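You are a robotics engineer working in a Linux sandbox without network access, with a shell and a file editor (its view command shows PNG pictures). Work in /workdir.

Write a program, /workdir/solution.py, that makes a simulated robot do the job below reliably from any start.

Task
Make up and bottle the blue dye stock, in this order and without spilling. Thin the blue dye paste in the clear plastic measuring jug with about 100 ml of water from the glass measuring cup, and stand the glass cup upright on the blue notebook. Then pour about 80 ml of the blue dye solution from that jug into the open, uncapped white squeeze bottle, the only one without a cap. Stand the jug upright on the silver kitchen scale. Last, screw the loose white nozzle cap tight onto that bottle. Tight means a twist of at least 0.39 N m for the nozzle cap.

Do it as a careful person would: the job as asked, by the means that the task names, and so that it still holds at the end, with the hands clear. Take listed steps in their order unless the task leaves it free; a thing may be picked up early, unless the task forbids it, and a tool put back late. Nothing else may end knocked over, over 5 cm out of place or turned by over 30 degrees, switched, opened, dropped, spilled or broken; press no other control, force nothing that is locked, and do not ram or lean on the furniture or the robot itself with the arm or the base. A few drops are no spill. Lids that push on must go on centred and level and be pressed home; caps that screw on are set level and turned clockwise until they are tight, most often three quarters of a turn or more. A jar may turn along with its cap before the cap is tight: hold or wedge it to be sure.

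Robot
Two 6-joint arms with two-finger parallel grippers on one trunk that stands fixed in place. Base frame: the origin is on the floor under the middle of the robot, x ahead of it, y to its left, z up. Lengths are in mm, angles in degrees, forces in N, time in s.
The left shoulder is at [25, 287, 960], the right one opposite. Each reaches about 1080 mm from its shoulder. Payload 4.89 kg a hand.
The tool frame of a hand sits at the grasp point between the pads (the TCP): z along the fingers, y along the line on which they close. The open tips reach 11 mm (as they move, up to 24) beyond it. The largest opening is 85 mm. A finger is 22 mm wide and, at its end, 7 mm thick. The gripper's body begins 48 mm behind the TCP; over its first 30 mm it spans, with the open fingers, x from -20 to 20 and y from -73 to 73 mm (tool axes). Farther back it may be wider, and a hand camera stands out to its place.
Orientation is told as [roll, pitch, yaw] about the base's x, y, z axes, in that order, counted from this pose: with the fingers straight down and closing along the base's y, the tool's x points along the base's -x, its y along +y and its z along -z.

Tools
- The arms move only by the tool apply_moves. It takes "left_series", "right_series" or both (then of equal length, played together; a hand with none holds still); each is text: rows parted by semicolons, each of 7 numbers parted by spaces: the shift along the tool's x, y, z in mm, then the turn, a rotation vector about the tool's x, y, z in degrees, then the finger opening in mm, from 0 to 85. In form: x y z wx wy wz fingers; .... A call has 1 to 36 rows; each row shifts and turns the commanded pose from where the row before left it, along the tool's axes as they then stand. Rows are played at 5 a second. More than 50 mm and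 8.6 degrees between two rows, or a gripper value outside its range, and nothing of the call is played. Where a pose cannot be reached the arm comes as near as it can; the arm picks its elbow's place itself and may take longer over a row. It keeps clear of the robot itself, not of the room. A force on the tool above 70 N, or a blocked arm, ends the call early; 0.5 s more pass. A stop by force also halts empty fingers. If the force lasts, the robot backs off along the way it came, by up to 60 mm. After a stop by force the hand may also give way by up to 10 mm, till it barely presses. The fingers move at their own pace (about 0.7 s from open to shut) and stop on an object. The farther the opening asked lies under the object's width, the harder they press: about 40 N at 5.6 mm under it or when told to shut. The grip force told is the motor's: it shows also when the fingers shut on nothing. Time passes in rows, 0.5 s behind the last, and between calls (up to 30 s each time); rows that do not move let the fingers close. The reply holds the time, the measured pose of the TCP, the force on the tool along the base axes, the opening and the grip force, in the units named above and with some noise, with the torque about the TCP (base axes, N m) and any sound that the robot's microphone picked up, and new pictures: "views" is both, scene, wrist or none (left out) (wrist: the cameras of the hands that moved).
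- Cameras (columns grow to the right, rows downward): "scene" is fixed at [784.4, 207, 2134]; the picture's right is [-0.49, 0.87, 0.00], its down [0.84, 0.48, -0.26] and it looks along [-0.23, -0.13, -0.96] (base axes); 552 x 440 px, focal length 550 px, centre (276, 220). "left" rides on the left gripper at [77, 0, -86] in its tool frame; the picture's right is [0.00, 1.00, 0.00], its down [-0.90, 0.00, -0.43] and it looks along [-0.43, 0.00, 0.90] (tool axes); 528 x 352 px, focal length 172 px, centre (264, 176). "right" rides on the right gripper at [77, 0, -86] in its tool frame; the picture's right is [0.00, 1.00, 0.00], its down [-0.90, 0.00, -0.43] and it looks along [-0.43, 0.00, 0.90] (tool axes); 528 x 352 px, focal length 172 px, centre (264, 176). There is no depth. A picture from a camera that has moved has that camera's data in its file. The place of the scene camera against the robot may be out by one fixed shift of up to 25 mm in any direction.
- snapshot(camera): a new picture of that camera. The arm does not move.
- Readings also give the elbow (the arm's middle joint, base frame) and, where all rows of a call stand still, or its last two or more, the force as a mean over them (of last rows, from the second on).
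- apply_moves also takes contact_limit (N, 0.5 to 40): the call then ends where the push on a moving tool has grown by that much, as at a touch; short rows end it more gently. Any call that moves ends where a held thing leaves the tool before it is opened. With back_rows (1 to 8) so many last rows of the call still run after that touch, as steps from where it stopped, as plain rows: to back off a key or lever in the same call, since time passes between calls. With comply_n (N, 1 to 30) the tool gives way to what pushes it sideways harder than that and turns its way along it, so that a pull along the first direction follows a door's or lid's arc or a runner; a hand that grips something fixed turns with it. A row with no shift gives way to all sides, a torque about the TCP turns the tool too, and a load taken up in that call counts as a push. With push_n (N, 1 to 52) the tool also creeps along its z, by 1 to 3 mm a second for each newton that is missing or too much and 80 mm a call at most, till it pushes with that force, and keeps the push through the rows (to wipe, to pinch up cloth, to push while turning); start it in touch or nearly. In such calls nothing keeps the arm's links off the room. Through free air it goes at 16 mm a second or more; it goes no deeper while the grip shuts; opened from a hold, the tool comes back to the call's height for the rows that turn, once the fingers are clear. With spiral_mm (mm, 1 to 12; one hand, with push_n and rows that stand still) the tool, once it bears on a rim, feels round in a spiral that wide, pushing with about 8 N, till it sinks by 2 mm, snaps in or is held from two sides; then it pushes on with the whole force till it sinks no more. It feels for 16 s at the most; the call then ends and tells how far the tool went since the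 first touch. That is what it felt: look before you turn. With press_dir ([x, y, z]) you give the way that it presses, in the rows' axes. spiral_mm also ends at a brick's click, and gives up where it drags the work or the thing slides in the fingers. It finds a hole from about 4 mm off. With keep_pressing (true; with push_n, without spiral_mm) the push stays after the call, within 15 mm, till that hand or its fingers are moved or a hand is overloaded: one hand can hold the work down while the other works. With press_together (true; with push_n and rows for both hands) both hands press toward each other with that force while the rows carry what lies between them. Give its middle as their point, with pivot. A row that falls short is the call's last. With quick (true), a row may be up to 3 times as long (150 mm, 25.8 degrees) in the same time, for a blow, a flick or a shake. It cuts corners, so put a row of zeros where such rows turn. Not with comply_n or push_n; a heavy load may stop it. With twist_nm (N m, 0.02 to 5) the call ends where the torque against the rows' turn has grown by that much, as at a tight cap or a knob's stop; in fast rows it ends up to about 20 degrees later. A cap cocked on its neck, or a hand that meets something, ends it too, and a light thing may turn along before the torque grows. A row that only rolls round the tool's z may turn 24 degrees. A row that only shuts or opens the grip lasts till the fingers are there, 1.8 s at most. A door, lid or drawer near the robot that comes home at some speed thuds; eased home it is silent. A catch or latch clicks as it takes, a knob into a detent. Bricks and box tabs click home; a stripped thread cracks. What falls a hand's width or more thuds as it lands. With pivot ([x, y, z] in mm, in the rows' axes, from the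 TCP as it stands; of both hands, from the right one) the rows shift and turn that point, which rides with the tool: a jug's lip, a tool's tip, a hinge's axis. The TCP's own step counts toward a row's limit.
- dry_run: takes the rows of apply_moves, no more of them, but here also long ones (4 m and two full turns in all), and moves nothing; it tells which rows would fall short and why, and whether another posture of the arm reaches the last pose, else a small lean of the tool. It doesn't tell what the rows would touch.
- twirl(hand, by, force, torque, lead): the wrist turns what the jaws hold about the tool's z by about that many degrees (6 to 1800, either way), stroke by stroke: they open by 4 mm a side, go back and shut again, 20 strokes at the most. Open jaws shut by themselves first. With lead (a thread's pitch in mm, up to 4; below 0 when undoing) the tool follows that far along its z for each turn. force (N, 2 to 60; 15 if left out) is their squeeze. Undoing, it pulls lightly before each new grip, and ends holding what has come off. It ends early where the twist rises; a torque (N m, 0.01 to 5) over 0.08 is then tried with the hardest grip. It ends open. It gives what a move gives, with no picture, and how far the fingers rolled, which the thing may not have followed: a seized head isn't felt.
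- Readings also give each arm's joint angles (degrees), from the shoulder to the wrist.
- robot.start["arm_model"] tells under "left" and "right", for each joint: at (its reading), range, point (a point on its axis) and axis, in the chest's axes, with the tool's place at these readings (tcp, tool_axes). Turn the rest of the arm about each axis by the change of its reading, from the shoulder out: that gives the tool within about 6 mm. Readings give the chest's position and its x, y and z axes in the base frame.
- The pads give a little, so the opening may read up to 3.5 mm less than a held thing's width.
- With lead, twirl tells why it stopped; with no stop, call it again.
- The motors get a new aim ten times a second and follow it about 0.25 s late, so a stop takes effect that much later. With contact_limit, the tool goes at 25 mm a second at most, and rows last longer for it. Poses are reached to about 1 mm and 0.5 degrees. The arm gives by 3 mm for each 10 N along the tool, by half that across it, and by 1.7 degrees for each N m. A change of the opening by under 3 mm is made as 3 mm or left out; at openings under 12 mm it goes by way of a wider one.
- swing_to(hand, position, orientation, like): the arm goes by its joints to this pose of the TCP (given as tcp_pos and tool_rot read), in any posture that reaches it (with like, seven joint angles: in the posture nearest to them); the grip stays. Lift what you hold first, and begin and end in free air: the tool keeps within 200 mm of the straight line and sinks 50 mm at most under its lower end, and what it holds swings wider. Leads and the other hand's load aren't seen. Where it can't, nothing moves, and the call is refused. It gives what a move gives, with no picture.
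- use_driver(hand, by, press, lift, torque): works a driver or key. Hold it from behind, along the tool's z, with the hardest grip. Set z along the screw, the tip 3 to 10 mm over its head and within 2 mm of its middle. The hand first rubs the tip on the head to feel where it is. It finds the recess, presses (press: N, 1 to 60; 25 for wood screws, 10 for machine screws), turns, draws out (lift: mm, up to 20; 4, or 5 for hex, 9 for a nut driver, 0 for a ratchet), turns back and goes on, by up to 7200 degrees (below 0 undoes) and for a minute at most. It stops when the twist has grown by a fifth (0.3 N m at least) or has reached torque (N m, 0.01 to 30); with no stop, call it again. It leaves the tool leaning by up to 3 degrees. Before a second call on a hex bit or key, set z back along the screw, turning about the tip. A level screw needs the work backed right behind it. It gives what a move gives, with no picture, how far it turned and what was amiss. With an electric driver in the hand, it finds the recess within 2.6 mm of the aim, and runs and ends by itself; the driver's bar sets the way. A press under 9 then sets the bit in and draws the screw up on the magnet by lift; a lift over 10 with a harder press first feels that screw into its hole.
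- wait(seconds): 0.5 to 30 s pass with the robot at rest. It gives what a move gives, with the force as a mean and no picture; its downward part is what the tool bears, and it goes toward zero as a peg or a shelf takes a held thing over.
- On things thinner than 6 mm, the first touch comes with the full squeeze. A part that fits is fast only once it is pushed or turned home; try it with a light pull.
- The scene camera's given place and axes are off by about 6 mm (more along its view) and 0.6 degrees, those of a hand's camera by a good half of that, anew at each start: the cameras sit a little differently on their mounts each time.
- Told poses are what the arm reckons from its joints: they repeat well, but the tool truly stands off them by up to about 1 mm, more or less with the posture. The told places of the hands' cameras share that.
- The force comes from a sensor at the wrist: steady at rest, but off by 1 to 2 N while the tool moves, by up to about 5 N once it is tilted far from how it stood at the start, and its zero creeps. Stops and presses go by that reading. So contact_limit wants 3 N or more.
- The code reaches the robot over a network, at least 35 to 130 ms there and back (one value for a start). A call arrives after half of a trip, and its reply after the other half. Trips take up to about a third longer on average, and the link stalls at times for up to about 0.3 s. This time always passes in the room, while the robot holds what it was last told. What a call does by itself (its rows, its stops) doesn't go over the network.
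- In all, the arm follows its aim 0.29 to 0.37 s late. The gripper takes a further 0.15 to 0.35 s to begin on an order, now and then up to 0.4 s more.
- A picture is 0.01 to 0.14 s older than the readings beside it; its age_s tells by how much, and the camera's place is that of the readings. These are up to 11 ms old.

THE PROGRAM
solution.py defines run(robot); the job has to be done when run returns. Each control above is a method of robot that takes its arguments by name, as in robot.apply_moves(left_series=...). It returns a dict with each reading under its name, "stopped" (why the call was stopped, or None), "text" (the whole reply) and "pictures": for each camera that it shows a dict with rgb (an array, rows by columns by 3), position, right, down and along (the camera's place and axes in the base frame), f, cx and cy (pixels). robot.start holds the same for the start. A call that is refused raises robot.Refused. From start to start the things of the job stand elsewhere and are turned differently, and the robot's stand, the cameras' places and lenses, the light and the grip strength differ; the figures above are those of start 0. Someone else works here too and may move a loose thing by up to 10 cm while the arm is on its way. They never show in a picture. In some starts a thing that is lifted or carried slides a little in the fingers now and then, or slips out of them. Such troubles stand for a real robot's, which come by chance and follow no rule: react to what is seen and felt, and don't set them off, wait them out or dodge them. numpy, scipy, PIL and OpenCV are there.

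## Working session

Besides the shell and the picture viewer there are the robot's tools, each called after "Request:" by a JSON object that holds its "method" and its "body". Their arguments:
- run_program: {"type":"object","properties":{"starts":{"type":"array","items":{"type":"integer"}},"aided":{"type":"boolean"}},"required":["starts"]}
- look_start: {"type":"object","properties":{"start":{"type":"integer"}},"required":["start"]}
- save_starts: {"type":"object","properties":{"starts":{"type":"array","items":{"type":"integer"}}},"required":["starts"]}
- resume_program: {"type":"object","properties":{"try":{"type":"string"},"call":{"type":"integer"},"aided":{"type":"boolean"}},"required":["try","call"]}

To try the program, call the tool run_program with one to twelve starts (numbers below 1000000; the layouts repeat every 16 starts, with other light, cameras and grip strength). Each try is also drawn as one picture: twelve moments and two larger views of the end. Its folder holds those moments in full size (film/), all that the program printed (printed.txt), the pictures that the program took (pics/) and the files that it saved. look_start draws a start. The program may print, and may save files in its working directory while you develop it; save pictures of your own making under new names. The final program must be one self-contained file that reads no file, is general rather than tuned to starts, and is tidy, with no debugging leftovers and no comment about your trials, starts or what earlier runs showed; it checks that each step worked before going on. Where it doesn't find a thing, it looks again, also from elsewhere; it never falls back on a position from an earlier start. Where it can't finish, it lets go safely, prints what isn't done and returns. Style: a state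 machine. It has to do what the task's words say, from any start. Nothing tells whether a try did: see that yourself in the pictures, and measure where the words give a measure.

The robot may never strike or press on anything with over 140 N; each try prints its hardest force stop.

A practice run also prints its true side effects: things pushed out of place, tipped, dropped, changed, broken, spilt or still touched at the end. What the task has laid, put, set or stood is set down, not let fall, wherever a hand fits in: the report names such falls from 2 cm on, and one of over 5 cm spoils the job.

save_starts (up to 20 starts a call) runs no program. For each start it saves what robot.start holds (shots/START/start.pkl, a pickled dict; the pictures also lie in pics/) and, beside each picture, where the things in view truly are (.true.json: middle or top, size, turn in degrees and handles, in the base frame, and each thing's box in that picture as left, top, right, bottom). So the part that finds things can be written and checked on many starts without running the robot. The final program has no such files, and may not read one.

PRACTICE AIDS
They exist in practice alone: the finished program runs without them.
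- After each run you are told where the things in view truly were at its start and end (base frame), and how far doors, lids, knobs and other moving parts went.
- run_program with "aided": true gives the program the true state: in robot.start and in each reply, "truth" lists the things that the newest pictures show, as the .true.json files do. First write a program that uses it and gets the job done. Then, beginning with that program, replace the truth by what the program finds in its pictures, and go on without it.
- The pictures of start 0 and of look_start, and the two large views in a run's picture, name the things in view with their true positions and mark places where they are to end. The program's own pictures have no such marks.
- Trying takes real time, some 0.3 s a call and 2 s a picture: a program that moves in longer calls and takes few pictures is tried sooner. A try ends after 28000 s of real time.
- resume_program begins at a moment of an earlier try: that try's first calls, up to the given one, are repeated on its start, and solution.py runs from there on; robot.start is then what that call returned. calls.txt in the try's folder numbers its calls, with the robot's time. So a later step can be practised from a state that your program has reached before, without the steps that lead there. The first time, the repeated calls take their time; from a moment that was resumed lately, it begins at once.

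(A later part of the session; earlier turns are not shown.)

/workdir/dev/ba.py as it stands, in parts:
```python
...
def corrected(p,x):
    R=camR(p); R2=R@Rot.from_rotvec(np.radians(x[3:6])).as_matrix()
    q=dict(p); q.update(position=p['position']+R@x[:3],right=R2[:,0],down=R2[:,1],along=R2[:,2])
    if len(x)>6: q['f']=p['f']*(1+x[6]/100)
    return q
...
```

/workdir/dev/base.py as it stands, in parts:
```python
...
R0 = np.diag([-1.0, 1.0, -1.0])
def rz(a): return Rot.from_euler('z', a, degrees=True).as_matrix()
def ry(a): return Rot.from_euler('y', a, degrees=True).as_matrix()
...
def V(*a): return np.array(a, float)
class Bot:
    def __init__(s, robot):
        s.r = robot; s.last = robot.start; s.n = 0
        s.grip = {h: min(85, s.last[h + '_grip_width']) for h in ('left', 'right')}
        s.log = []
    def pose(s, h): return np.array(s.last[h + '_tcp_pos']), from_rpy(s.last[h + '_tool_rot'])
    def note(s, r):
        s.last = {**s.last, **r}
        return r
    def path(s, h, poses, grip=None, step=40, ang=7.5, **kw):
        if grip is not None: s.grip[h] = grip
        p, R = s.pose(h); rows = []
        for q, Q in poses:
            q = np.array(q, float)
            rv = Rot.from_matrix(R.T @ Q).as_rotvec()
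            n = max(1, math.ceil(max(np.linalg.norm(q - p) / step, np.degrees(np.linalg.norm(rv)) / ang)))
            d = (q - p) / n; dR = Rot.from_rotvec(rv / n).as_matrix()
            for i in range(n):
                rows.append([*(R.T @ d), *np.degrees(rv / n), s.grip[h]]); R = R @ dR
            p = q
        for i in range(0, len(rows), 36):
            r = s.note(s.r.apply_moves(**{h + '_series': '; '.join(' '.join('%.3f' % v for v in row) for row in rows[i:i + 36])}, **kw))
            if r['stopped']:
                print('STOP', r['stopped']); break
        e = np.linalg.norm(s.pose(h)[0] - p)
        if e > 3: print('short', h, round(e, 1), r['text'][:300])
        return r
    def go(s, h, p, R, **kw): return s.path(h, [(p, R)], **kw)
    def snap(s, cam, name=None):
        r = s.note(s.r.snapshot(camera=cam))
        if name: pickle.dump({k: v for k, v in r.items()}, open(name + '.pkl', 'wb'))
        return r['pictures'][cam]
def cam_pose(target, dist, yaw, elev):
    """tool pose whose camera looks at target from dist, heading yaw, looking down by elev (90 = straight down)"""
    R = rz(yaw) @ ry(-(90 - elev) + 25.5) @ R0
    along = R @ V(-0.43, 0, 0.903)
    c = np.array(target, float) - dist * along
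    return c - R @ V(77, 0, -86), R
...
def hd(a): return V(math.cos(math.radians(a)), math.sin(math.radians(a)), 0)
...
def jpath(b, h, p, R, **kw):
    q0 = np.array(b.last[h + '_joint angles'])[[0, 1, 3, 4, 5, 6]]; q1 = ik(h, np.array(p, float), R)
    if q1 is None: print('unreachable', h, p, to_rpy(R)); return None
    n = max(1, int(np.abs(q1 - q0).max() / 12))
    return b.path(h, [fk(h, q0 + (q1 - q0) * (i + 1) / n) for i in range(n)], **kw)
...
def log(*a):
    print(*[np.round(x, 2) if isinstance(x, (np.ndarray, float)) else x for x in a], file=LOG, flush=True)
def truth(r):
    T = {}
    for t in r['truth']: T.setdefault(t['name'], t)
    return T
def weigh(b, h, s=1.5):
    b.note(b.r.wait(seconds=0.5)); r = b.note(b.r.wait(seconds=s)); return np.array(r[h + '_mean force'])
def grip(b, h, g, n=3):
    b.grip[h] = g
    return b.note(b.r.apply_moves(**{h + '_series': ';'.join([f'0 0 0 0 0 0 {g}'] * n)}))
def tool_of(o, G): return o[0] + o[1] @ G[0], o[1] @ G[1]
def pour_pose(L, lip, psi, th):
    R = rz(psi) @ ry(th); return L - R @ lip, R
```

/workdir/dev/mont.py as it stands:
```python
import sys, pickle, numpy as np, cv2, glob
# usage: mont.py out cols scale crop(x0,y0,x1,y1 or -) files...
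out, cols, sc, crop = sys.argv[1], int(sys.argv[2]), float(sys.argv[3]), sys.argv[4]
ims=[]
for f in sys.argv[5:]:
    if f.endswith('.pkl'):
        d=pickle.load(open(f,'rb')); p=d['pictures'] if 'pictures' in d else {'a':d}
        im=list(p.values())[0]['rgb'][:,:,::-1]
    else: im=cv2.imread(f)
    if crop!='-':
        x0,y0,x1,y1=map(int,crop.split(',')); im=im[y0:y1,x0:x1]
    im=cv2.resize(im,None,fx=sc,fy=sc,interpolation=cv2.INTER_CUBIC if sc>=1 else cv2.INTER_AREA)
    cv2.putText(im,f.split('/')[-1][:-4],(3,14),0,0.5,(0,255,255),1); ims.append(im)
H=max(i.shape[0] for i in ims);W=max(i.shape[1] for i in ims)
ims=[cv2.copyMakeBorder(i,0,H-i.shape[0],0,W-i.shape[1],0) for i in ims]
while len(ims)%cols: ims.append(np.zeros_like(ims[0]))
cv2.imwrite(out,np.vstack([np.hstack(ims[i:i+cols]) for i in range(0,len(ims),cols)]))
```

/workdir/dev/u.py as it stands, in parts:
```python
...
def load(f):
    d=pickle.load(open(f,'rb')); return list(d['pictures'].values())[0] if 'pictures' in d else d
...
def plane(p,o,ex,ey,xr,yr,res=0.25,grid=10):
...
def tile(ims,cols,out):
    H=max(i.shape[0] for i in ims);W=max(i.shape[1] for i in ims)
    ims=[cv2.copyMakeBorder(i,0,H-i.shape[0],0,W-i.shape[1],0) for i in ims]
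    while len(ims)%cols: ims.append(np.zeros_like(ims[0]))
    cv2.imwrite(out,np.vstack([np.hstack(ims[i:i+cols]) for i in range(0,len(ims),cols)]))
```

Request:
{"method": "run_program", "body": {"starts": [0], "aided": true}}

```text
start 0: the program ran to its end; ended at 189 s after 116 calls; force stops 1, the hardest at 70 N; side effects: none; picture: runs/004_start0/film.png
truly, at the start (base frame, mm): glass measuring cup middle [675.0, 285.0, 943.0], turned -177.0 degrees; plastic measuring jug middle [565.0, -61.0, 956.0], turned -149.0 degrees; notebook middle [606.0, 467.0, 906.0], turned 51.0 degrees; squeeze bottle middle [718.0, 93.0, 981.0], turned -86.0 degrees; kitchen scale pan top [648.0, -360.0, 918.0], turned -90.0 degrees
truly, at the end (base frame, mm): glass measuring cup middle [681.0, 286.0, 943.0], turned -177.0 degrees; plastic measuring jug middle [565.0, -61.0, 956.0], turned -149.0 degrees; notebook middle [606.0, 467.0, 906.0], turned 51.0 degrees; squeeze bottle middle [718.0, 93.0, 981.0], turned -86.0 degrees; kitchen scale pan top [648.0, -360.0, 918.0], turned -90.0 degrees; ringed tablespoon measure middle [598.0, -6.0, 905.0], turned 166.0 degrees; spoon ring middle [653.0, -8.0, 912.0], turned to -0.0 degrees (shut -40.0, open 40.0); teaspoon measure middle [632.0, 15.0, 902.0], turned 97.0 degrees; dye jar lid middle [802.0, 300.0, 951.0], turned -34.0 degrees; half-teaspoon measure middle [711.0, -63.0, 902.0], turned 40.0 degrees; eighth-teaspoon measure middle [703.0, 10.0, 903.0], turned to -0.0 degrees (shut -70.0, open 70.0); dye jar middle [802.0, 300.0, 927.0], turned -34.0 degrees; tarnished spoon middle [707.0, -197.0, 905.0], turned 98.0 degrees; dye jar lid middle [826.0, 377.0, 951.0], turned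 -26.0 degrees; narrow powder spatula middle [741.0, -170.0, 904.0], turned -87.0 degrees; blue-handled spoon middle [562.0, 155.0, 906.0], turned 73.0 degrees
truly, parts that move: near side box flap turns from -178 (shut) to 20 (open) degrees: 0 at the start, 0 to 0 on the way, 0 at the end; kitchen scale tare button slides from 0 (shut) to 2 (open) mm: -0 at the start, -0 to -0 on the way, -0 at the end; eighth-teaspoon measure turns from -70 (shut) to 70 (open) degrees: -0 at the start, -0 to -0 on the way, -0 at the end; spoon ring turns from -40 (shut) to 40 (open) degrees: -0 at the start, -0 to -0 on the way, -0 at the end
STOP stopped in row 6 (left hand): the force on the tool passed its limit at 70 N (the readings are from after the stop); the commanded pose is now the measured one
short left 30.9 clock: 4.7
left_tcp_pos: [609.8, 299.5, 965.9]
left_tool_rot: [0.0, 0.3, -0.1]
left_wrist_force: [-0.3, -0.2, -0.2]
left_wrist_torque: [0.02, -0.06, -0.03]
left_grip_width: 2.9
left_finger_force: 0.0
left_joint angles: [-1.4, 12.7, 0.0, 102.4, 114.7, 90.0, -1.5]
left_elbow: [152.9, 415.0, 1375.0]
ri
STOP stopped in row 10 (left hand): the force on the tool changed by as much as was asked; the commanded pose now lies on the row's line, as far along as the tool got
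short left 9.6 clock: 18.3
left_tcp_pos: [610.2, 299.4, 924.6]
left_tool_rot: [0.1, 0.0, -0.1]
left_wrist_force: [0.3, -0.6, -0.5]
left_wrist_torque: [0.09, 0.0, 0.02]
left_grip_width: 0.0
left_finger_force: 0.0
left_joint angles: [-1.4, 15.3, 0.0, 106.0, 121.2, 90.1, -1.4]
left_elbow: [171.9, 416.1, 1370.0]
right
STOP stopped in row 15 (right hand): the force on the tool changed by as much as was asked; the commanded pose now lies on the row's line, as far along as the tool got
short right 9.1 clock: 36.7
left_tcp_pos: [609.9, 300.1, 1150.4]
left_tool_rot: [0.1, 0.0, -0.1]
left_wrist_force: [0.2, -0.1, 0.2]
left_wrist_torque: [-0.01, 0.02, 0.01]
left_grip_width: 84.7
left_finger_force: 0.0
left_joint angles: [-1.4, 7.4, 0.0, 81.0, 88.4, 90.1, -1.5]
left_elbow: [115.0, 413.9, 1381.0]
right
STOP stopped in row 14 (left hand): the force on the tool changed by as much as was asked; the commanded pose now lies on the row's line, as far along as the tool got
short left 6.3 clock: 182.2
left_tcp_pos: [661.9, 283.8, 969.3]
left_tool_rot: [-0.5, -0.1, 2.7]
left_wrist_force: [0.3, -0.6, -1.9]
left_wrist_torque: [0.03, -0.02, 0.01]
left_grip_width: 78.5
left_finger_force: 39.5
left_joint angles: [0.0, 19.1, 0.0, 93.4, 112.7, 89.5, 2.7]
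left_elbow: [199.0, 413.1, 1361.1]
ri
```

```bash
cd /workdir; sed -i "s/print('STOP', r\['stopped'\])/log('STOP', r['stopped'][:90])/; s/print('short', h, round(e, 1), r\['text'\]\[:300\])/log('short', h, round(e, 1))/" dev/base.py; cd runs/004_start0; cat log.txt; python3 ../../dev/mont.py ../../dev/a.png 4 2.0 164,90,364,300 pour_a.pkl pour_36.pkl pour_40.pkl pour_44.pkl pour_48.pkl pour_56.pkl pour_64.pkl after.pkl
```

```text
left touch [610.2, 299.4, 924.6] [-0.02 -0.17 -0.22] stopped in row 10 (left hand): the force on the tool changed by as much as was asked; the commanded pose now lies on the row's line, as far along as the tool got [610.2, 299.4, 924.6]
right touch [580.6, -199.6, 924.1] [ 0.84 -0.05  0.12] stopped in row 15 (right hand): the force on the tool changed by as much as was asked; the commanded pose now lies on the row's line, as far along as the tool got [580.6, -199.6, 924.2]
q6
down None [661.9, 284.6, 968.4] [661.52 284.29 968.  ]
grip 78.5 40.1 [0.3, 0.4, 0.4]
weight [ 0.3  -0.39 -4.91]
{'name': 'glass measuring cup', 'centre': [682.0, 286.0, 977.0], 'size': [106.0, 79.0, 86.0], 'yaw': -176.0, 'tilt': 1, 'foot_top_z': [933.0, 1020.0]}
w [ 0.41 -0.41 -4.51]
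32 94.8 [-4.21 -4.21 -4.26 -4.22] (32, [641.0, -123.0, 1050.0]) []
36 102.7 [-4.39 -4.4  -4.42 -4.42] (36, [641.0, -121.0, 1051.0]) []
40 110.8 [-4.48 -4.45 -4.42 -4.37] (40, [641.0, -121.0, 1053.0]) []
44 118.7 [-4.61 -4.55 -4.5  -4.48] (44, [639.0, -122.0, 1056.0]) []
48 126.5 [-3.83 -3.79 -3.74 -3.74] (48, [639.0, -120.0, 1059.0]) []
52 134.7 [-3.29 -3.26 -3.22 -3.25] (51, [637.0, -120.0, 1062.0]) []
56 142.7 [-3.48 -3.46 -3.45 -3.48] (56, [635.0, -118.0, 1064.0]) []
60 150.7 [-3.05 -3.   -3.02 -2.99] (59, [634.0, -117.0, 1067.0]) []
64 158.8 [-2.68 -2.64 -2.62 -2.62] (63, [631.0, -116.0, 1071.0]) []
w [ 0.02 -0.11  0.6 ]
weight [ 0.08 -0.44 -3.43]
set stopped in row 14 (left hand): the force on the tool changed by as much as was asked; the commanded pose now lies on the row's line, as far along as the tool got [661.9, 283.8, 969.3]
```

View /workdir/dev/a.png

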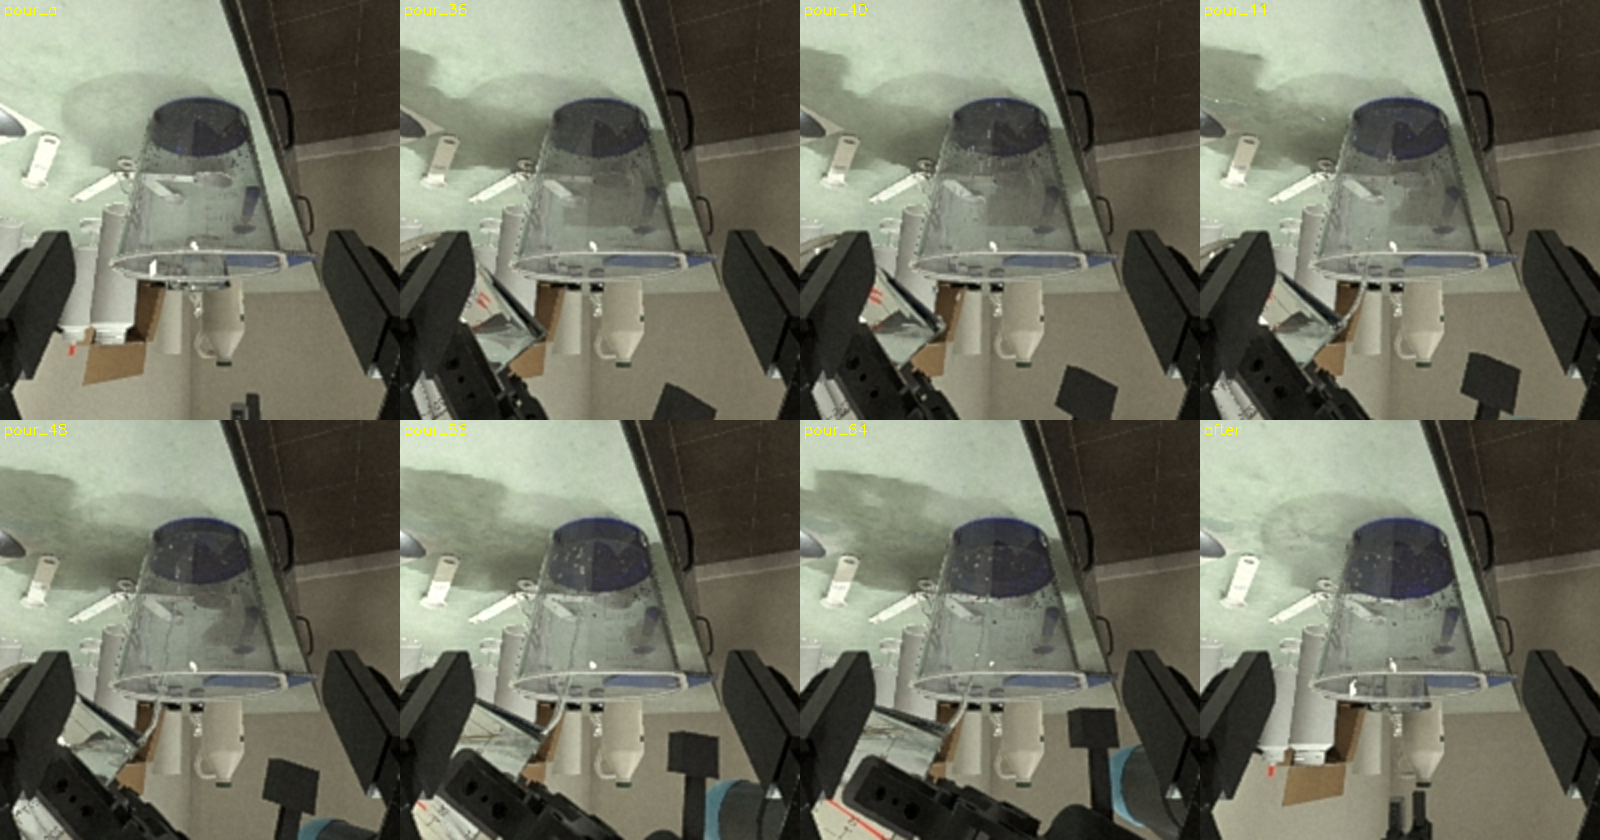

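```bash
cd /workdir; python3 - <<'E'
import sys; sys.path.insert(0,'dev')
from ba import *
cal=pickle.load(open('dev/cal.pkl','rb'))
r='runs/004_start0/'
L=lambda n: corrected(load(r+n+'.pkl'),cal[0,'left']); R=lambda n: corrected(load(r+n+'.pkl'),cal[0,'right'])
jug=V(565,-61,900)+17.5*hd(-149)
ims=[plane(R('jug%d'%i),jug,hd(-149),(0,0,1),(-105,15),(-5,125),0.3) for i in range(4)]
ims+=[cv2.resize(load(r+n+'.pkl')['rgb'][a:a+216,164:364,::-1],None,fx=2,fy=2,interpolation=cv2.INTER_CUBIC) for n,a in (('pre',90),('held',90),('own_56',90),('after_top',70))]
tile(ims,4,'dev/a.png')
E
```

```text
(no output)
```

View /workdir/dev/a.png

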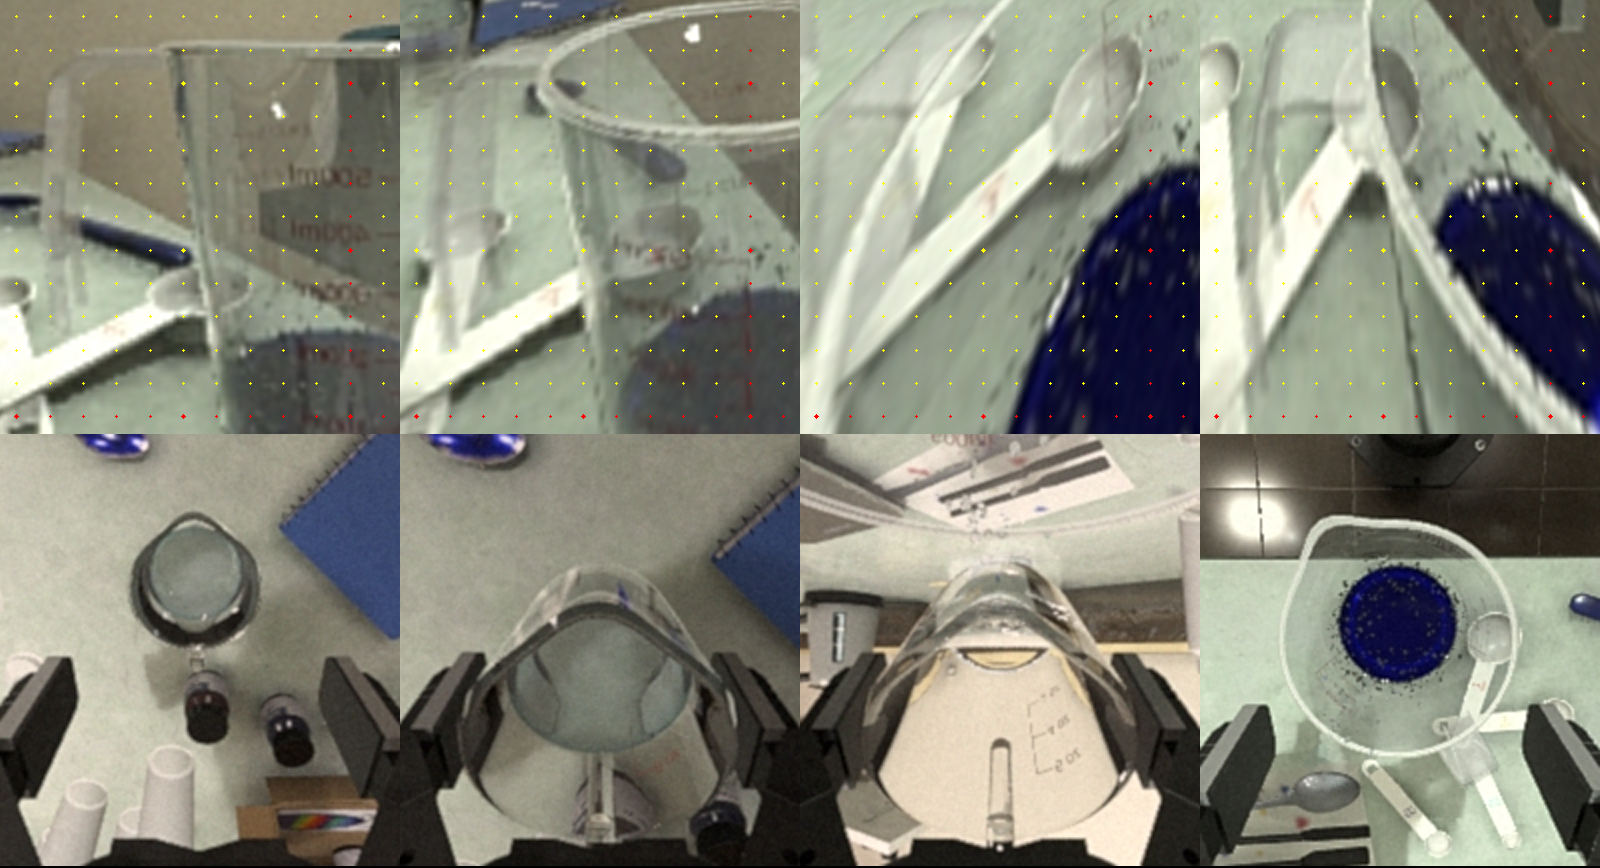

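```bash
cd /workdir; tail -3 runs/004_start0/calls.txt; python3 - <<'E'
import re
s=open('dev/base.py').read()
s=s.replace("s.r = robot; s.last = robot.start; s.n = 0","s.r = robot; s.last = robot.start; s.n = 0\n        if 'left_tcp_pos' not in s.last: s.last = robot.wait(seconds=0.5)")
open('dev/base.py','w').write(s)
E
cat > dev/p4.py <<'E'
def run(robot):
    b = Bot(robot); jy = -149; jug = V(565, -61, 900) + 17.5 * hd(jy); bot = V(718, 93, 900); pan = V(648, -360, 918)
    p, R = cam_pose(bot + V(0, 0, 85), 200, -45, 15); jpath(b, 'left', p + V(0, 0, 120), R); b.go('left', p, R)
    h = 'right'; G = (V(-79, 0, 100), rz(180) @ R0); o = (jug, rz(jy))
    p, R = tool_of(o, G); jpath(b, h, p + V(0, 0, 100), R, grip=50)
    r = b.go(h, p, R, contact_limit=6); log('down', r['stopped'], r[h + '_tcp_pos'], p)
    r = grip(b, h, 5); log('grip', r[h + '_grip_width'], r[h + '_finger_force'], r[h + '_wrist_force'])
    b.go(h, p + V(0, 0, 50), R, step=10); log('weight', weigh(b, h)); b.snap(h, 'held'); log(truth(b.last)['plastic measuring jug'])
    def scale(name):
        q, Q = tool_of((pan, rz(jy)), G); b.go(h, q + V(0, 0, 35), Q, step=20, ang=4)
        r = b.go(h, q - V(0, 0, 5), Q, step=3, contact_limit=4); log('set', r[h + '_tcp_pos'], q); grip(b, h, 50)
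        b.note(robot.wait(seconds=2)); b.snap('scene', name); log(truth(b.last)['plastic measuring jug']); b.snap(h, name + 'r')
        b.go(h, q, Q); grip(b, h, 5); b.go(h, q + V(0, 0, 50), Q, step=10)
    scale('scale0')
    lip = V(67.5, 0, 112); psi = -135
    M = bot + V(0, 0, 161)
    b.go(h, *tool_of(pour_pose(V(480, -250, 1120), lip, psi, 0), G), step=20, ang=4)
    b.go(h, *tool_of(pour_pose(V(560, -100, 1130), lip, psi, 35), G), step=15, ang=3)
    b.go(h, *tool_of(pour_pose(M + V(0, 0, 50) - 6 * hd(psi), lip, psi, 45), G), step=15, ang=3)
    L = M + V(0, 0, 12) - 6 * hd(psi)
    b.go(h, *tool_of(pour_pose(L + V(0, 0, 6), lip, psi, 50), G), step=5, ang=2); b.snap('left', 'p50'); log(truth(b.last)['plastic measuring jug'], b.last[h + '_joint angles'])
    for th in range(54, 86, 2):
        b.go(h, *tool_of(pour_pose(L, lip, psi, th), G), step=2, ang=0.4)
        b.snap('left', f'p{th}'); t = truth(b.last).get('plastic measuring jug')
        f = [np.array(b.note(robot.wait(seconds=1))[h + '_mean force'])[2] for i in range(2)]
        log(th, b.last['clock'], np.array(f), t and (t['tilt'], t['centre']))
        if th == 72: b.snap(h, 'own'); b.snap('scene', 'sc')
        if th == 80: break
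    b.go(h, *tool_of(pour_pose(L + V(0, 0, 6), lip, psi, 50), G), step=8, ang=4); b.snap('left', 'pz')
    b.go(h, *tool_of(pour_pose(M + V(0, 0, 50) - 6 * hd(psi), lip, psi, 45), G), step=15, ang=3)
    b.go(h, *tool_of(pour_pose(V(560, -100, 1130), lip, psi, 35), G), step=15, ang=3)
    b.go(h, *tool_of(pour_pose(V(480, -250, 1120), lip, psi, 0), G), step=20, ang=4)
    q, Q = tool_of((pan, rz(jy)), G); b.go(h, q + V(0, 0, 35), Q, step=20, ang=4)
    r = b.go(h, q - V(0, 0, 5), Q, step=3, contact_limit=4); grip(b, h, 50); b.go(h, q + V(0, 0, 100), Q)
    b.snap(h, 'scale1r'); b.snap('scene', 'scale1')
E
cat dev/base.py dev/p4.py > solution.py
```

```text
114 185.5 s snapshot
115 189.1 s apply_moves
116 189.2 s snapshot
```

Request:
{"method": "resume_program", "body": {"try": "004_start0", "call": 116, "aided": true}}

```text
start 0: the program ran to its end; ended at 330 s after 92 calls; force stops 1, the hardest at 70 N; side effects: bottle open tipped; spilled 130 ml or g; bottle open was pushed out of place; something was spilt; picture: runs/005_start0/film.png
truly, at the start (base frame, mm): glass measuring cup middle [675.0, 285.0, 943.0], turned -177.0 degrees; plastic measuring jug middle [565.0, -61.0, 956.0], turned -149.0 degrees; notebook middle [606.0, 467.0, 906.0], turned 51.0 degrees; squeeze bottle middle [718.0, 93.0, 981.0], turned -86.0 degrees; kitchen scale pan top [648.0, -360.0, 918.0], turned -90.0 degrees
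truly, at the end (base frame, mm): glass measuring cup middle [681.0, 286.0, 943.0], turned -177.0 degrees; plastic measuring jug middle [666.0, -351.0, 974.0], turned -148.0 degrees; notebook middle [606.0, 467.0, 906.0], turned 51.0 degrees; squeeze bottle middle [768.0, 174.0, 926.0], turned -32.0 degrees; kitchen scale pan top [648.0, -360.0, 918.0], turned -90.0 degrees; blue-handled spoon middle [562.0, 155.0, 906.0], turned 73.0 degrees; nozzle cap middle [790.0, 130.0, 917.0], turned -90.0 degrees; teaspoon measure middle [632.0, 15.0, 902.0], turned 97.0 degrees; eighth-teaspoon measure middle [703.0, 10.0, 903.0], turned to 0.0 degrees (shut -70.0, open 70.0); spoon ring middle [653.0, -8.0, 912.0], turned to -0.4 degrees (shut -40.0, open 40.0); ringed tablespoon measure middle [598.0, -6.0, 905.0], turned 166.0 degrees; dye jar lid middle [802.0, 300.0, 951.0], turned -34.0 degrees; kitchen scale middle [630.0, -360.0, 909.0], turned -90.0 degrees; dye jar middle [802.0, 300.0, 927.0], turned -34.0 degrees; half-teaspoon measure middle [711.0, -63.0, 902.0], turned 40.0 degrees; tarnished spoon middle [707.0, -197.0, 905.0], turned 98.0 degrees
truly, parts that move: near side box flap turns from -178 (shut) to 20 (open) degrees: 0 at the start, 0 to 0 on the way, 0 at the end; kitchen scale tare button slides from 0 (shut) to 2 (open) mm: -0 at the start, -0 to -0 on the way, -0 at the end; eighth-teaspoon measure turns from -70 (shut) to 70 (open) degrees: -0 at the start, -0 to -0 on the way, 0 at the end; spoon ring turns from -40 (shut) to 40 (open) degrees: -0.1 at the start, -0.4 to -0.1 on the way, -0.4 at the end
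```

```bash
cd /workdir/runs/005_start0; cat log.txt | cut -c1-220;  python3 ../../dev/mont.py ../../dev/a.png 4 1.0 64,0,464,352 held.pkl scale0r.pkl p50.pkl p62.pkl p70.pkl own.pkl sc.pkl scale1r.pkl
```

```text
down None [617.0, -29.3, 998.9] [ 617.72  -29.33 1000.  ]
grip 22.8 40.3 [0.4, 0.2, 0.8]
weight [ 0.03  0.94 -1.17]
{'name': 'plastic measuring jug', 'centre': [567.0, -61.0, 1007.0], 'size': [146.0, 111.0, 112.0], 'yaw': -149.0, 'tilt': 0, 'foot_top_z': [951.0, 1064.0]}
STOP stopped in row 13 (right hand): the force on the tool changed by as much as was asked; the
short right 5.0
set [716.9, -319.6, 1017.9] [ 715.72 -319.31 1018.  ]
{'name': 'plastic measuring jug', 'centre': [665.0, -351.0, 974.0], 'size': [146.0, 111.0, 112.0], 'yaw': -149.0, 'tilt': 0, 'foot_top_z': [918.0, 1030.0]}
{'name': 'plastic measuring jug', 'centre': [793.0, 166.0, 1110.0], 'size': [146.0, 111.0, 112.0], 'yaw': -134.0, 'tilt': 50, 'foot_top_z': [1017.0, 1203.0]} [27.0, 42.9, 0.0, 48.2, 139.7, 76.2, -11.9]
54 242.8 [-0.87 -0.88] (54, [790.0, 165.0, 1111.0])
56 248.0 [-0.08 -0.06] (56, [790.0, 164.0, 1114.0])
58 253.1 [-0.28 -0.25] (58, [789.0, 163.0, 1118.0])
60 258.3 [-0.86 -0.81] (60, [787.0, 161.0, 1121.0])
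62 263.2 [-0.68 -0.64] (62, [786.0, 159.0, 1124.0])
64 268.4 [-0.2   0.01] (64, [785.0, 159.0, 1126.0])
66 273.3 [-0.55 -0.52] (66, [784.0, 158.0, 1130.0])
68 278.5 [0.39 0.46] (68, [782.0, 155.0, 1133.0])
70 283.6 [0.73 0.76] (70, [780.0, 155.0, 1137.0])
72 288.6 [0.5  0.55] (72, [779.0, 153.0, 1139.0])
74 293.9 [0.98 0.99] (74, [777.0, 151.0, 1141.0])
76 298.8 [1.31 1.33] (76, [776.0, 151.0, 1143.0])
78 304.0 [0.13 0.17] (78, [774.0, 147.0, 1147.0])
80 309.1 [0.72 0.74] (80, [772.0, 146.0, 1149.0])
STOP stopped in row 14 (right hand): the force on the tool changed by as much as was asked; the
short right 4.7
```

View /workdir/dev/a.png

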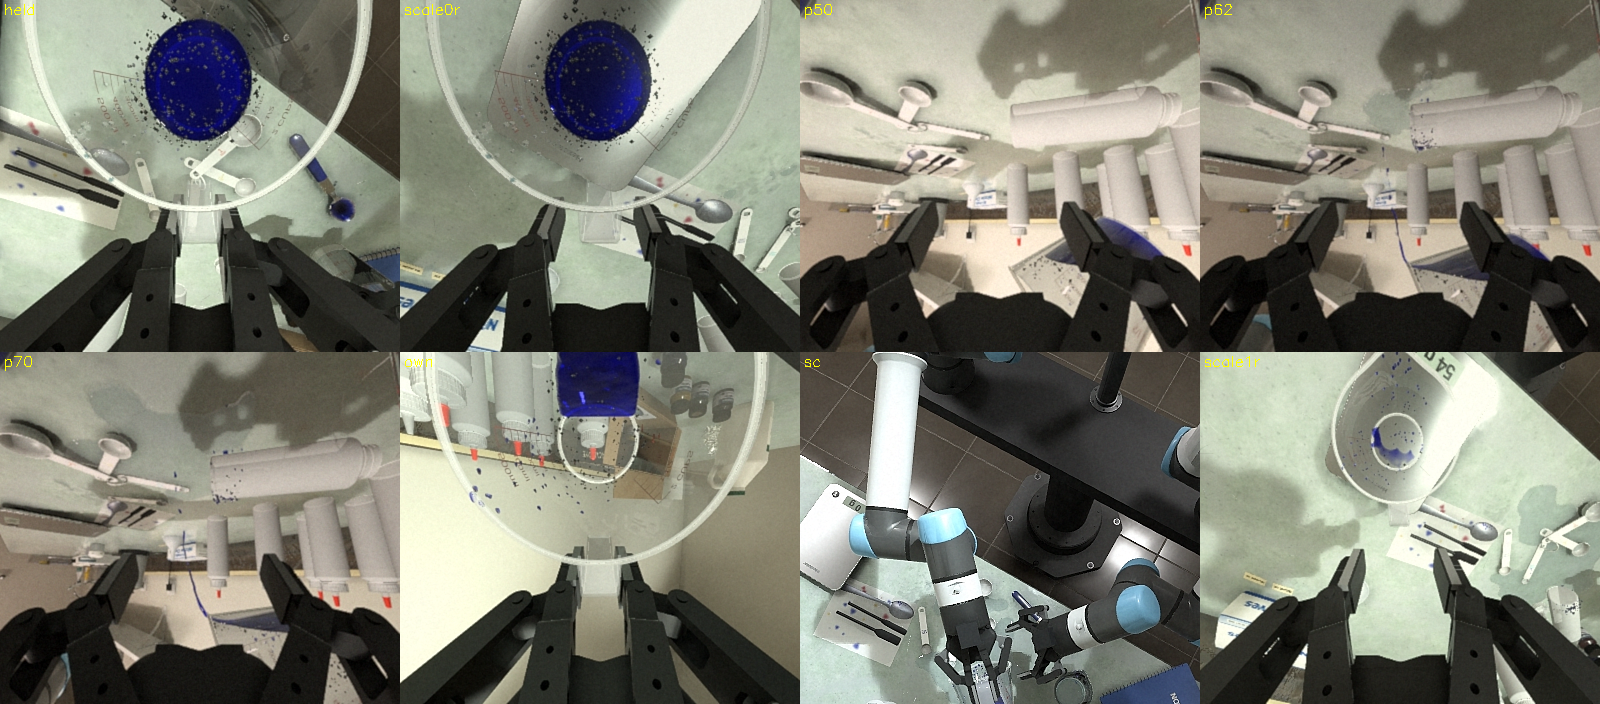

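```bash
cd /workdir; python3 - <<'E'
import sys; sys.path.insert(0,'dev')
from ba import *
cal=pickle.load(open('dev/cal.pkl','rb'))
r='runs/005_start0/'
L=lambda n: corrected(load(r+n+'.pkl'),cal[0,'left'])
M=V(718,93,1061)
ims=[plane(L('p%d'%t),M,hd(-135),(0,0,1),(-35,40),(-45,35),0.25) for t in (56,58,60,62,66,70,74,78)]
for n in ('scale0','scale1'):
    ims.append(plane(load(r+n+'.pkl'),(560,-360,918),(0,-1,0),(1,0,0),(-75,75),(-40,120),0.5,0))
tile(ims,5,'dev/a.png')
E
```

```text
(no output)
```

View /workdir/dev/a.png

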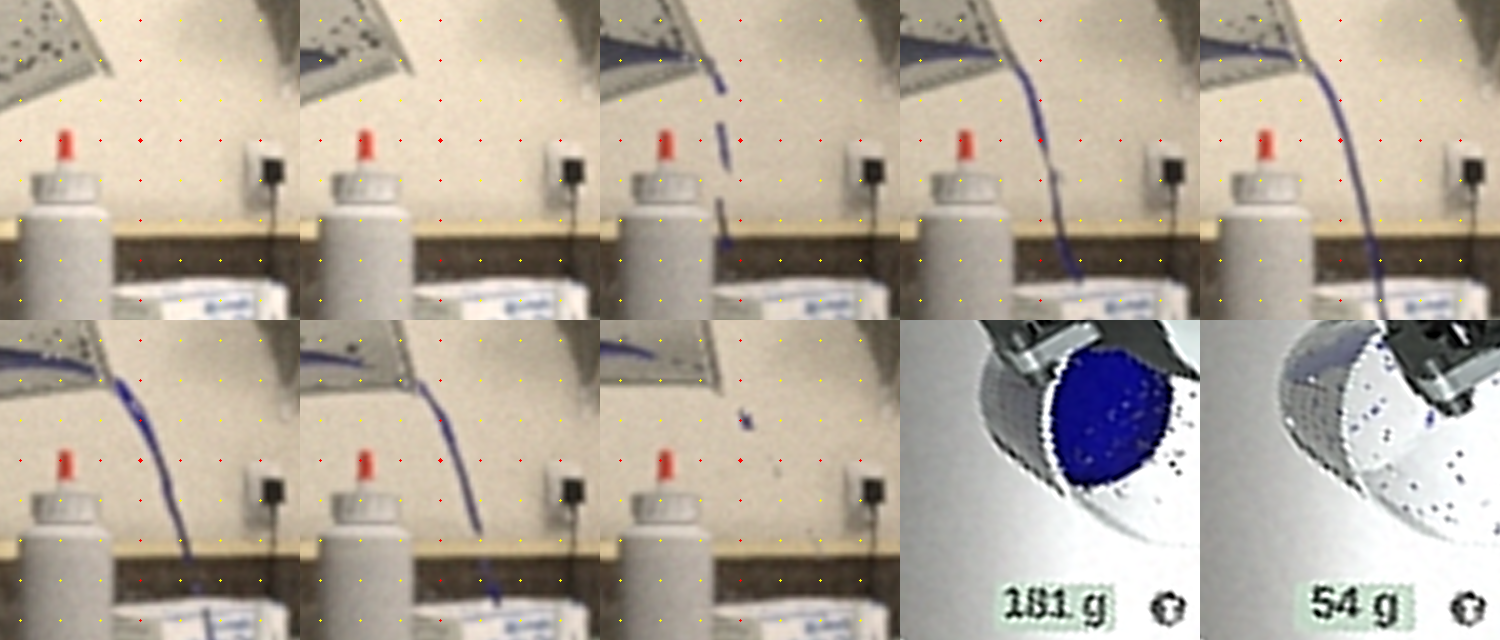

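```bash
cd /workdir; cat > dev/p5.py <<'E'
def run(robot):
    b = Bot(robot); jy = -149; jug = V(565, -61, 900) + 17.5 * hd(jy); bot = V(718, 93, 900); pan = V(648, -360, 918)
    p, R = cam_pose(bot + V(0, 0, 95), 250, -55, 12); jpath(b, 'left', p + V(0, 0, 120), R); b.go('left', p, R)
    b.snap('left', 'p00')
    h = 'right'; G = (V(-79, 0, 100), rz(180) @ R0); o = (jug, rz(jy))
    p, R = tool_of(o, G); jpath(b, h, p + V(0, 0, 100), R, grip=50)
    r = b.go(h, p, R, contact_limit=6); r = grip(b, h, 5)
    b.go(h, p + V(0, 0, 80), R, step=10)
    lip = V(66, 0, 112); psi = -140
    M = bot + V(0, 0, 161)
    b.go(h, *tool_of(pour_pose(V(500, -100, 1170), lip, psi, 43), G), step=15, ang=3)
    b.go(h, *tool_of(pour_pose(M + V(0, 0, 100) - 6 * hd(psi), lip, psi, 46), G), step=15, ang=3)
    L = M + V(0, 0, 8) - 5 * hd(psi)
    b.go(h, *tool_of(pour_pose(L + V(0, 0, 8), lip, psi, 50), G), step=5, ang=2); b.snap('left', 'p50'); log(truth(b.last)['plastic measuring jug'], b.last[h + '_joint angles'])
    for th in range(56, 70, 2):
        b.go(h, *tool_of(pour_pose(L, lip, psi, th), G), step=2, ang=0.3)
        b.snap('left', f'p{th}'); b.note(robot.wait(seconds=3)); b.snap('left', f'q{th}')
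    b.go(h, *tool_of(pour_pose(L + V(0, 0, 8), lip, psi, 50), G), step=8, ang=4); b.snap('left', 'pz')
    b.go(h, *tool_of(pour_pose(M + V(0, 0, 100) - 6 * hd(psi), lip, psi, 46), G), step=15, ang=3)
    b.go(h, *tool_of(pour_pose(V(500, -100, 1170), lip, psi, 43), G), step=15, ang=3)
    b.go(h, *tool_of(pour_pose(V(480, -250, 1120), lip, psi, 0), G), step=20, ang=4)
    q, Q = tool_of((pan, rz(jy)), G); b.go(h, q + V(0, 0, 35), Q, step=20, ang=4)
    r = b.go(h, q - V(0, 0, 5), Q, step=3, contact_limit=4); grip(b, h, 50); b.go(h, q + V(0, 0, 150), Q)
    b.snap('scene', 'scale1')
    # cap
    p, R = b.pose('left'); b.go('left', p + V(-30, 30, 150), R)
    cap = V(790, 130, 900); R = rz(-60) @ R0
    jpath(b, 'left', V(720, 250, 1100), R, grip=55); b.go('left', cap + V(0, 30, 120), R); b.go('left', cap + V(0, 0, 70), R); b.snap('left', 'cap0')
    r = b.go('left', cap + V(0, 0, 23.5), R, contact_limit=5); r = grip(b, 'left', 30); log('cap grip', r['left_grip_width'], r['left_finger_force'], r['left_tcp_pos'], r['left_wrist_force'])
    b.go('left', cap + V(0, 0, 70), R); b.snap('left', 'cap1'); log([t for t in b.last['truth'] if t['name'] == 'nozzle cap'][:3])
    b.go('left', V(740, 220, 1000), R); b.go('left', V(720, 220, 1115), R)
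    Q = rz(45) @ ry(-55) @ R0; q = bot + V(0, 0, 75)
    jpath(b, h, q - 100 * Q[:, 2] + V(0, 0, 80), Q, grip=85); b.go(h, q - 100 * Q[:, 2], Q); b.go(h, q + 5 * Q[:, 2], Q, contact_limit=4)
    r = grip(b, h, 40); log('bottle grip', r['right_grip_width'], r['right_finger_force'], r['right_wrist_force']); b.snap(h, 'hold'); log(truth(b.last)['squeeze bottle'])
    b.go('left', M + V(0, 0, 50), R); b.snap('left', 'cap2'); b.snap(h, 'hold2')
    r = b.go('left', M + V(0, 0, 10), R, step=2, contact_limit=4); log('seat', r['left_tcp_pos'], r['left_wrist_force']); b.snap('left', 'cap3'); log([t for t in b.last['truth'] if t['name'] == 'nozzle cap'][:3])
    for i in range(2):
        r = b.note(robot.twirl(hand='left', by=720, force=15, torque=0.5, lead=3.2)); log(r['text'][:400].replace('\n', '|'), {k: v for k, v in r.items() if not k.startswith(('left', 'right', 'text', 'truth', 'chest'))}, r['left_tcp_pos'], r['left_tool_rot'], r['text'][-300:])
        b.snap('left', f'cap4{i}'); log([t for t in b.last['truth'] if t['name'] == 'nozzle cap'][:3], truth(b.last).get('squeeze bottle'))
    p, R = b.pose('left'); b.grip['left'] = 60; b.go('left', p + V(0, 0, 50), R); b.go('left', V(600, 250, 1200), R)
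    grip(b, h, 85); b.go(h, q - 100 * Q[:, 2], Q); b.snap(h, 'end')
E
cat dev/base.py dev/p5.py > solution.py
```

```text
(no output)
```

Request:
{"method": "resume_program", "body": {"try": "004_start0", "call": 116, "aided": true}}

```text
start 0: the program ran to its end; ended at 410 s after 79 calls; force stops 0; side effects: none; picture: runs/006_start0/film.png
truly, at the start (base frame, mm): glass measuring cup middle [675.0, 285.0, 943.0], turned -177.0 degrees; plastic measuring jug middle [565.0, -61.0, 956.0], turned -149.0 degrees; notebook middle [606.0, 467.0, 906.0], turned 51.0 degrees; squeeze bottle middle [718.0, 93.0, 981.0], turned -86.0 degrees; kitchen scale pan top [648.0, -360.0, 918.0], turned -90.0 degrees
truly, at the end (base frame, mm): glass measuring cup middle [681.0, 286.0, 943.0], turned -177.0 degrees; plastic measuring jug middle [664.0, -350.0, 974.0], turned -150.0 degrees; notebook middle [606.0, 467.0, 906.0], turned 51.0 degrees; squeeze bottle middle [713.0, 89.0, 981.0], turned -90.0 degrees; kitchen scale pan top [648.0, -360.0, 918.0], turned -90.0 degrees; nozzle cap middle [713.0, 89.0, 1068.0], turned -111.0 degrees; spoon ring middle [653.0, -8.0, 912.0], turned to -0.1 degrees (shut -40.0, open 40.0); teaspoon measure middle [632.0, 15.0, 902.0], turned 97.0 degrees; eighth-teaspoon measure middle [703.0, 10.0, 903.0], turned to -0.0 degrees (shut -70.0, open 70.0); ringed tablespoon measure middle [598.0, -6.0, 905.0], turned 166.0 degrees; half-teaspoon measure middle [711.0, -63.0, 902.0], turned 40.0 degrees; blue-handled spoon middle [562.0, 155.0, 906.0], turned 73.0 degrees; nozzle cap middle [902.0, -31.0, 1068.0], turned -168.0 degrees; tarnished spoon middle [707.0, -197.0, 905.0], turned 98.0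 degrees; nozzle tip cover middle [902.0, -31.0, 1080.0], turned -168.0 degrees; squeeze bottle middle [902.0, -31.0, 981.0], turned -168.0 degrees
truly, parts that move: spoon ring turns from -40 (shut) to 40 (open) degrees: -0 at the start, -0.1 to -0 on the way, -0.1 at the end; eighth-teaspoon measure turns from -70 (shut) to 70 (open) degrees: -0 at the start, -0 to -0 on the way, -0 at the end; kitchen scale tare button slides from 0 (shut) to 2 (open) mm: -0 at the start, -0 to -0 on the way, -0 at the end
```

```bash
cd /workdir/runs/006_start0; cat log.txt | sed "s/'size'[^]]*], //g; s/'box'[^]]*]//g; s/left_[a-z_ ]*: [^|]*|//g;s/right_[a-z_ ]*: [^|]*|//g" | cut -c1-900;  python3 ../../dev/mont.py ../../dev/a.png 5 1.6 164,110,364,352 p00.pkl p62.pkl p68.pkl pz.pkl hold.pkl cap0.pkl cap1.pkl cap2.pkl cap3.pkl cap41.pkl; cd /workdir; python3 - <<'E'
import sys; sys.path.insert(0,'dev')
from ba import *
cv2.imwrite('dev/b.png',plane(load('runs/006_start0/scale1.pkl'),(560,-360,918),(0,-1,0),(1,0,0),(-75,75),(-40,20),0.5,0))
E
```

```text
{'name': 'plastic measuring jug', 'centre': [796.0, 158.0, 1107.0], 'yaw': -140.0, 'tilt': 50, 'foot_top_z': [1014.0, 1199.0]} [27.6, 42.5, 0.0, 49.4, 141.3, 80.7, -8.4]
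STOP stopped in row 14 (right hand): the force on the tool changed by as much as was asked; the
short right 4.9
cap grip 37.7 38.7 [789.5, 129.6, 923.7] [0.2, 0.2, 2.7]
[{'name': 'nozzle cap', 'centre': [790.0, 130.0, 962.0], 'yaw': -90.0, 'tilt': 0, 'foot_top_z': [945.0, 980.0]}, {'name': 'nozzle cap', 'centre': [917.0, 86.0, 1068.0], 'yaw': 51.0, 'tilt': 0, 'foot_top_z': [1051.0, 1085.0]}]
bottle grip 49.7 32.4 [-0.4, 0.6, 2.5]
{'name': 'squeeze bottle', 'centre': [715.0, 91.0, 981.0], 'yaw': -85.0, 'tilt': 1, 'foot_top_z': [900.0, 1062.0]}
STOP stopped in row 15 (left hand): the force on the tool changed by as much as was asked; the 
short left 14.8
seat [718.2, 92.8, 1085.8] [-0.4, 0.3, 0.3]
[{'name': 'nozzle cap', 'centre': [718.0, 93.0, 1079.0], 'yaw': -90.0, 'tilt': 0, 'foot_top_z': [1062.0, 1096.0]}, {'name': 'nozzle cap', 'centre': [917.0, 86.0, 1068.0], 'yaw': 51.0, 'tilt': 0, 'foot_top_z': [1051.0, 1085.0]}]
clock: 378.8|right_tool_rot: [-0.2, {'stopped': None, 'clock': 378.8, 'stops so far': '1, the hardest at 70 N', 'fingers rolled': 720.0, 'strokes': 6, 'pictures': {}} [719.5, 93.5, 1082.5] [0.2, 0.4, -163.6] : 49.7
right_finger_force: 32.2
right_joint angles: [23.9, 39.6, 0.0, 91.2, 183.9, 72.9, -12.6]
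right_elbow: [305.0, -304.0, 1287.1]
chest position: [0.0, 0.0, 960.1]
chest axes: [[1.0, 0.0, 0.0], [0.0, 1.0, 0.0], [0.0, 0.0, 1.0]]
stops so far: 1, the hardest at 70 N
fingers rolled: 720.0
strokes: 6
[{'name': 'nozzle cap', 'centre': [716.0, 92.0, 1069.0], 'yaw': -92.0, 'tilt': 1, 'foot_top_z': [1051.0, 1086.0]}, {'name': 'nozzle cap', 'centre': [917.0, 86.0, 1068.0], 'yaw': 51.0, 'tilt': 0, 'foot_top_z': [1051.0, 1085.0]}, {'name': 'nozzle cap', 'centre': [902.0, -31.0, 1068.0], 'yaw': -168.0, 'tilt': 0, 'foot_top_z': [1051.0, 1085.0]}] {'name': 'squeeze bottle', 'centre': [715.0, 91.0, 981.0], 'yaw': -86.0, 'tilt': 1, 'foot_top_z': [900.0, 1063.0]}
clock: 402.6|right_tool_rot: [-0.1, -55.1, {'stopped': 'the twist at the wrist rose to the torque asked for', 'clock': 402.6, 'stops so far': '1, the hardest at 70 N', 'fingers rolled': 7.0, 'strokes': 2, 'pictures': {}} [719.3, 92.1, 1083.8] [-0.4, -0.5, 1.9] 39.6, 0.0, 91.2, 184.1, 72.8, -12.5]
right_elbow: [305.0, -304.0, 1287.1]
chest position: [0.0, 0.0, 960.1]
chest axes: [[1.0, 0.0, 0.0], [0.0, 1.0, 0.0], [0.0, 0.0, 1.0]]
stops so far: 1, the hardest at 70 N
fingers rolled: 7.0
strokes: 2
stopped: the twist at the wrist rose to the torque asked for
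[{'name': 'nozzle cap', 'centre': [716.0, 92.0, 1069.0], 'yaw': -111.0, 'tilt': 1, 'foot_top_z': [1051.0, 1086.0]}, {'name': 'nozzle cap', 'centre': [917.0, 86.0, 1068.0], 'yaw': 51.0, 'tilt': 0, 'foot_top_z': [1051.0, 1085.0]}, {'name': 'nozzle cap', 'centre': [902.0, -31.0, 1068.0], 'yaw': -168.0, 'tilt': 0, 'foot_top_z': [1051.0, 1085.0]}] {'name': 'squeeze bottle', 'centre': [715.0, 91.0, 981.0], 'yaw': -90.0, 'tilt': 1, 'foot_top_z': [900.0, 1063.0]}
```

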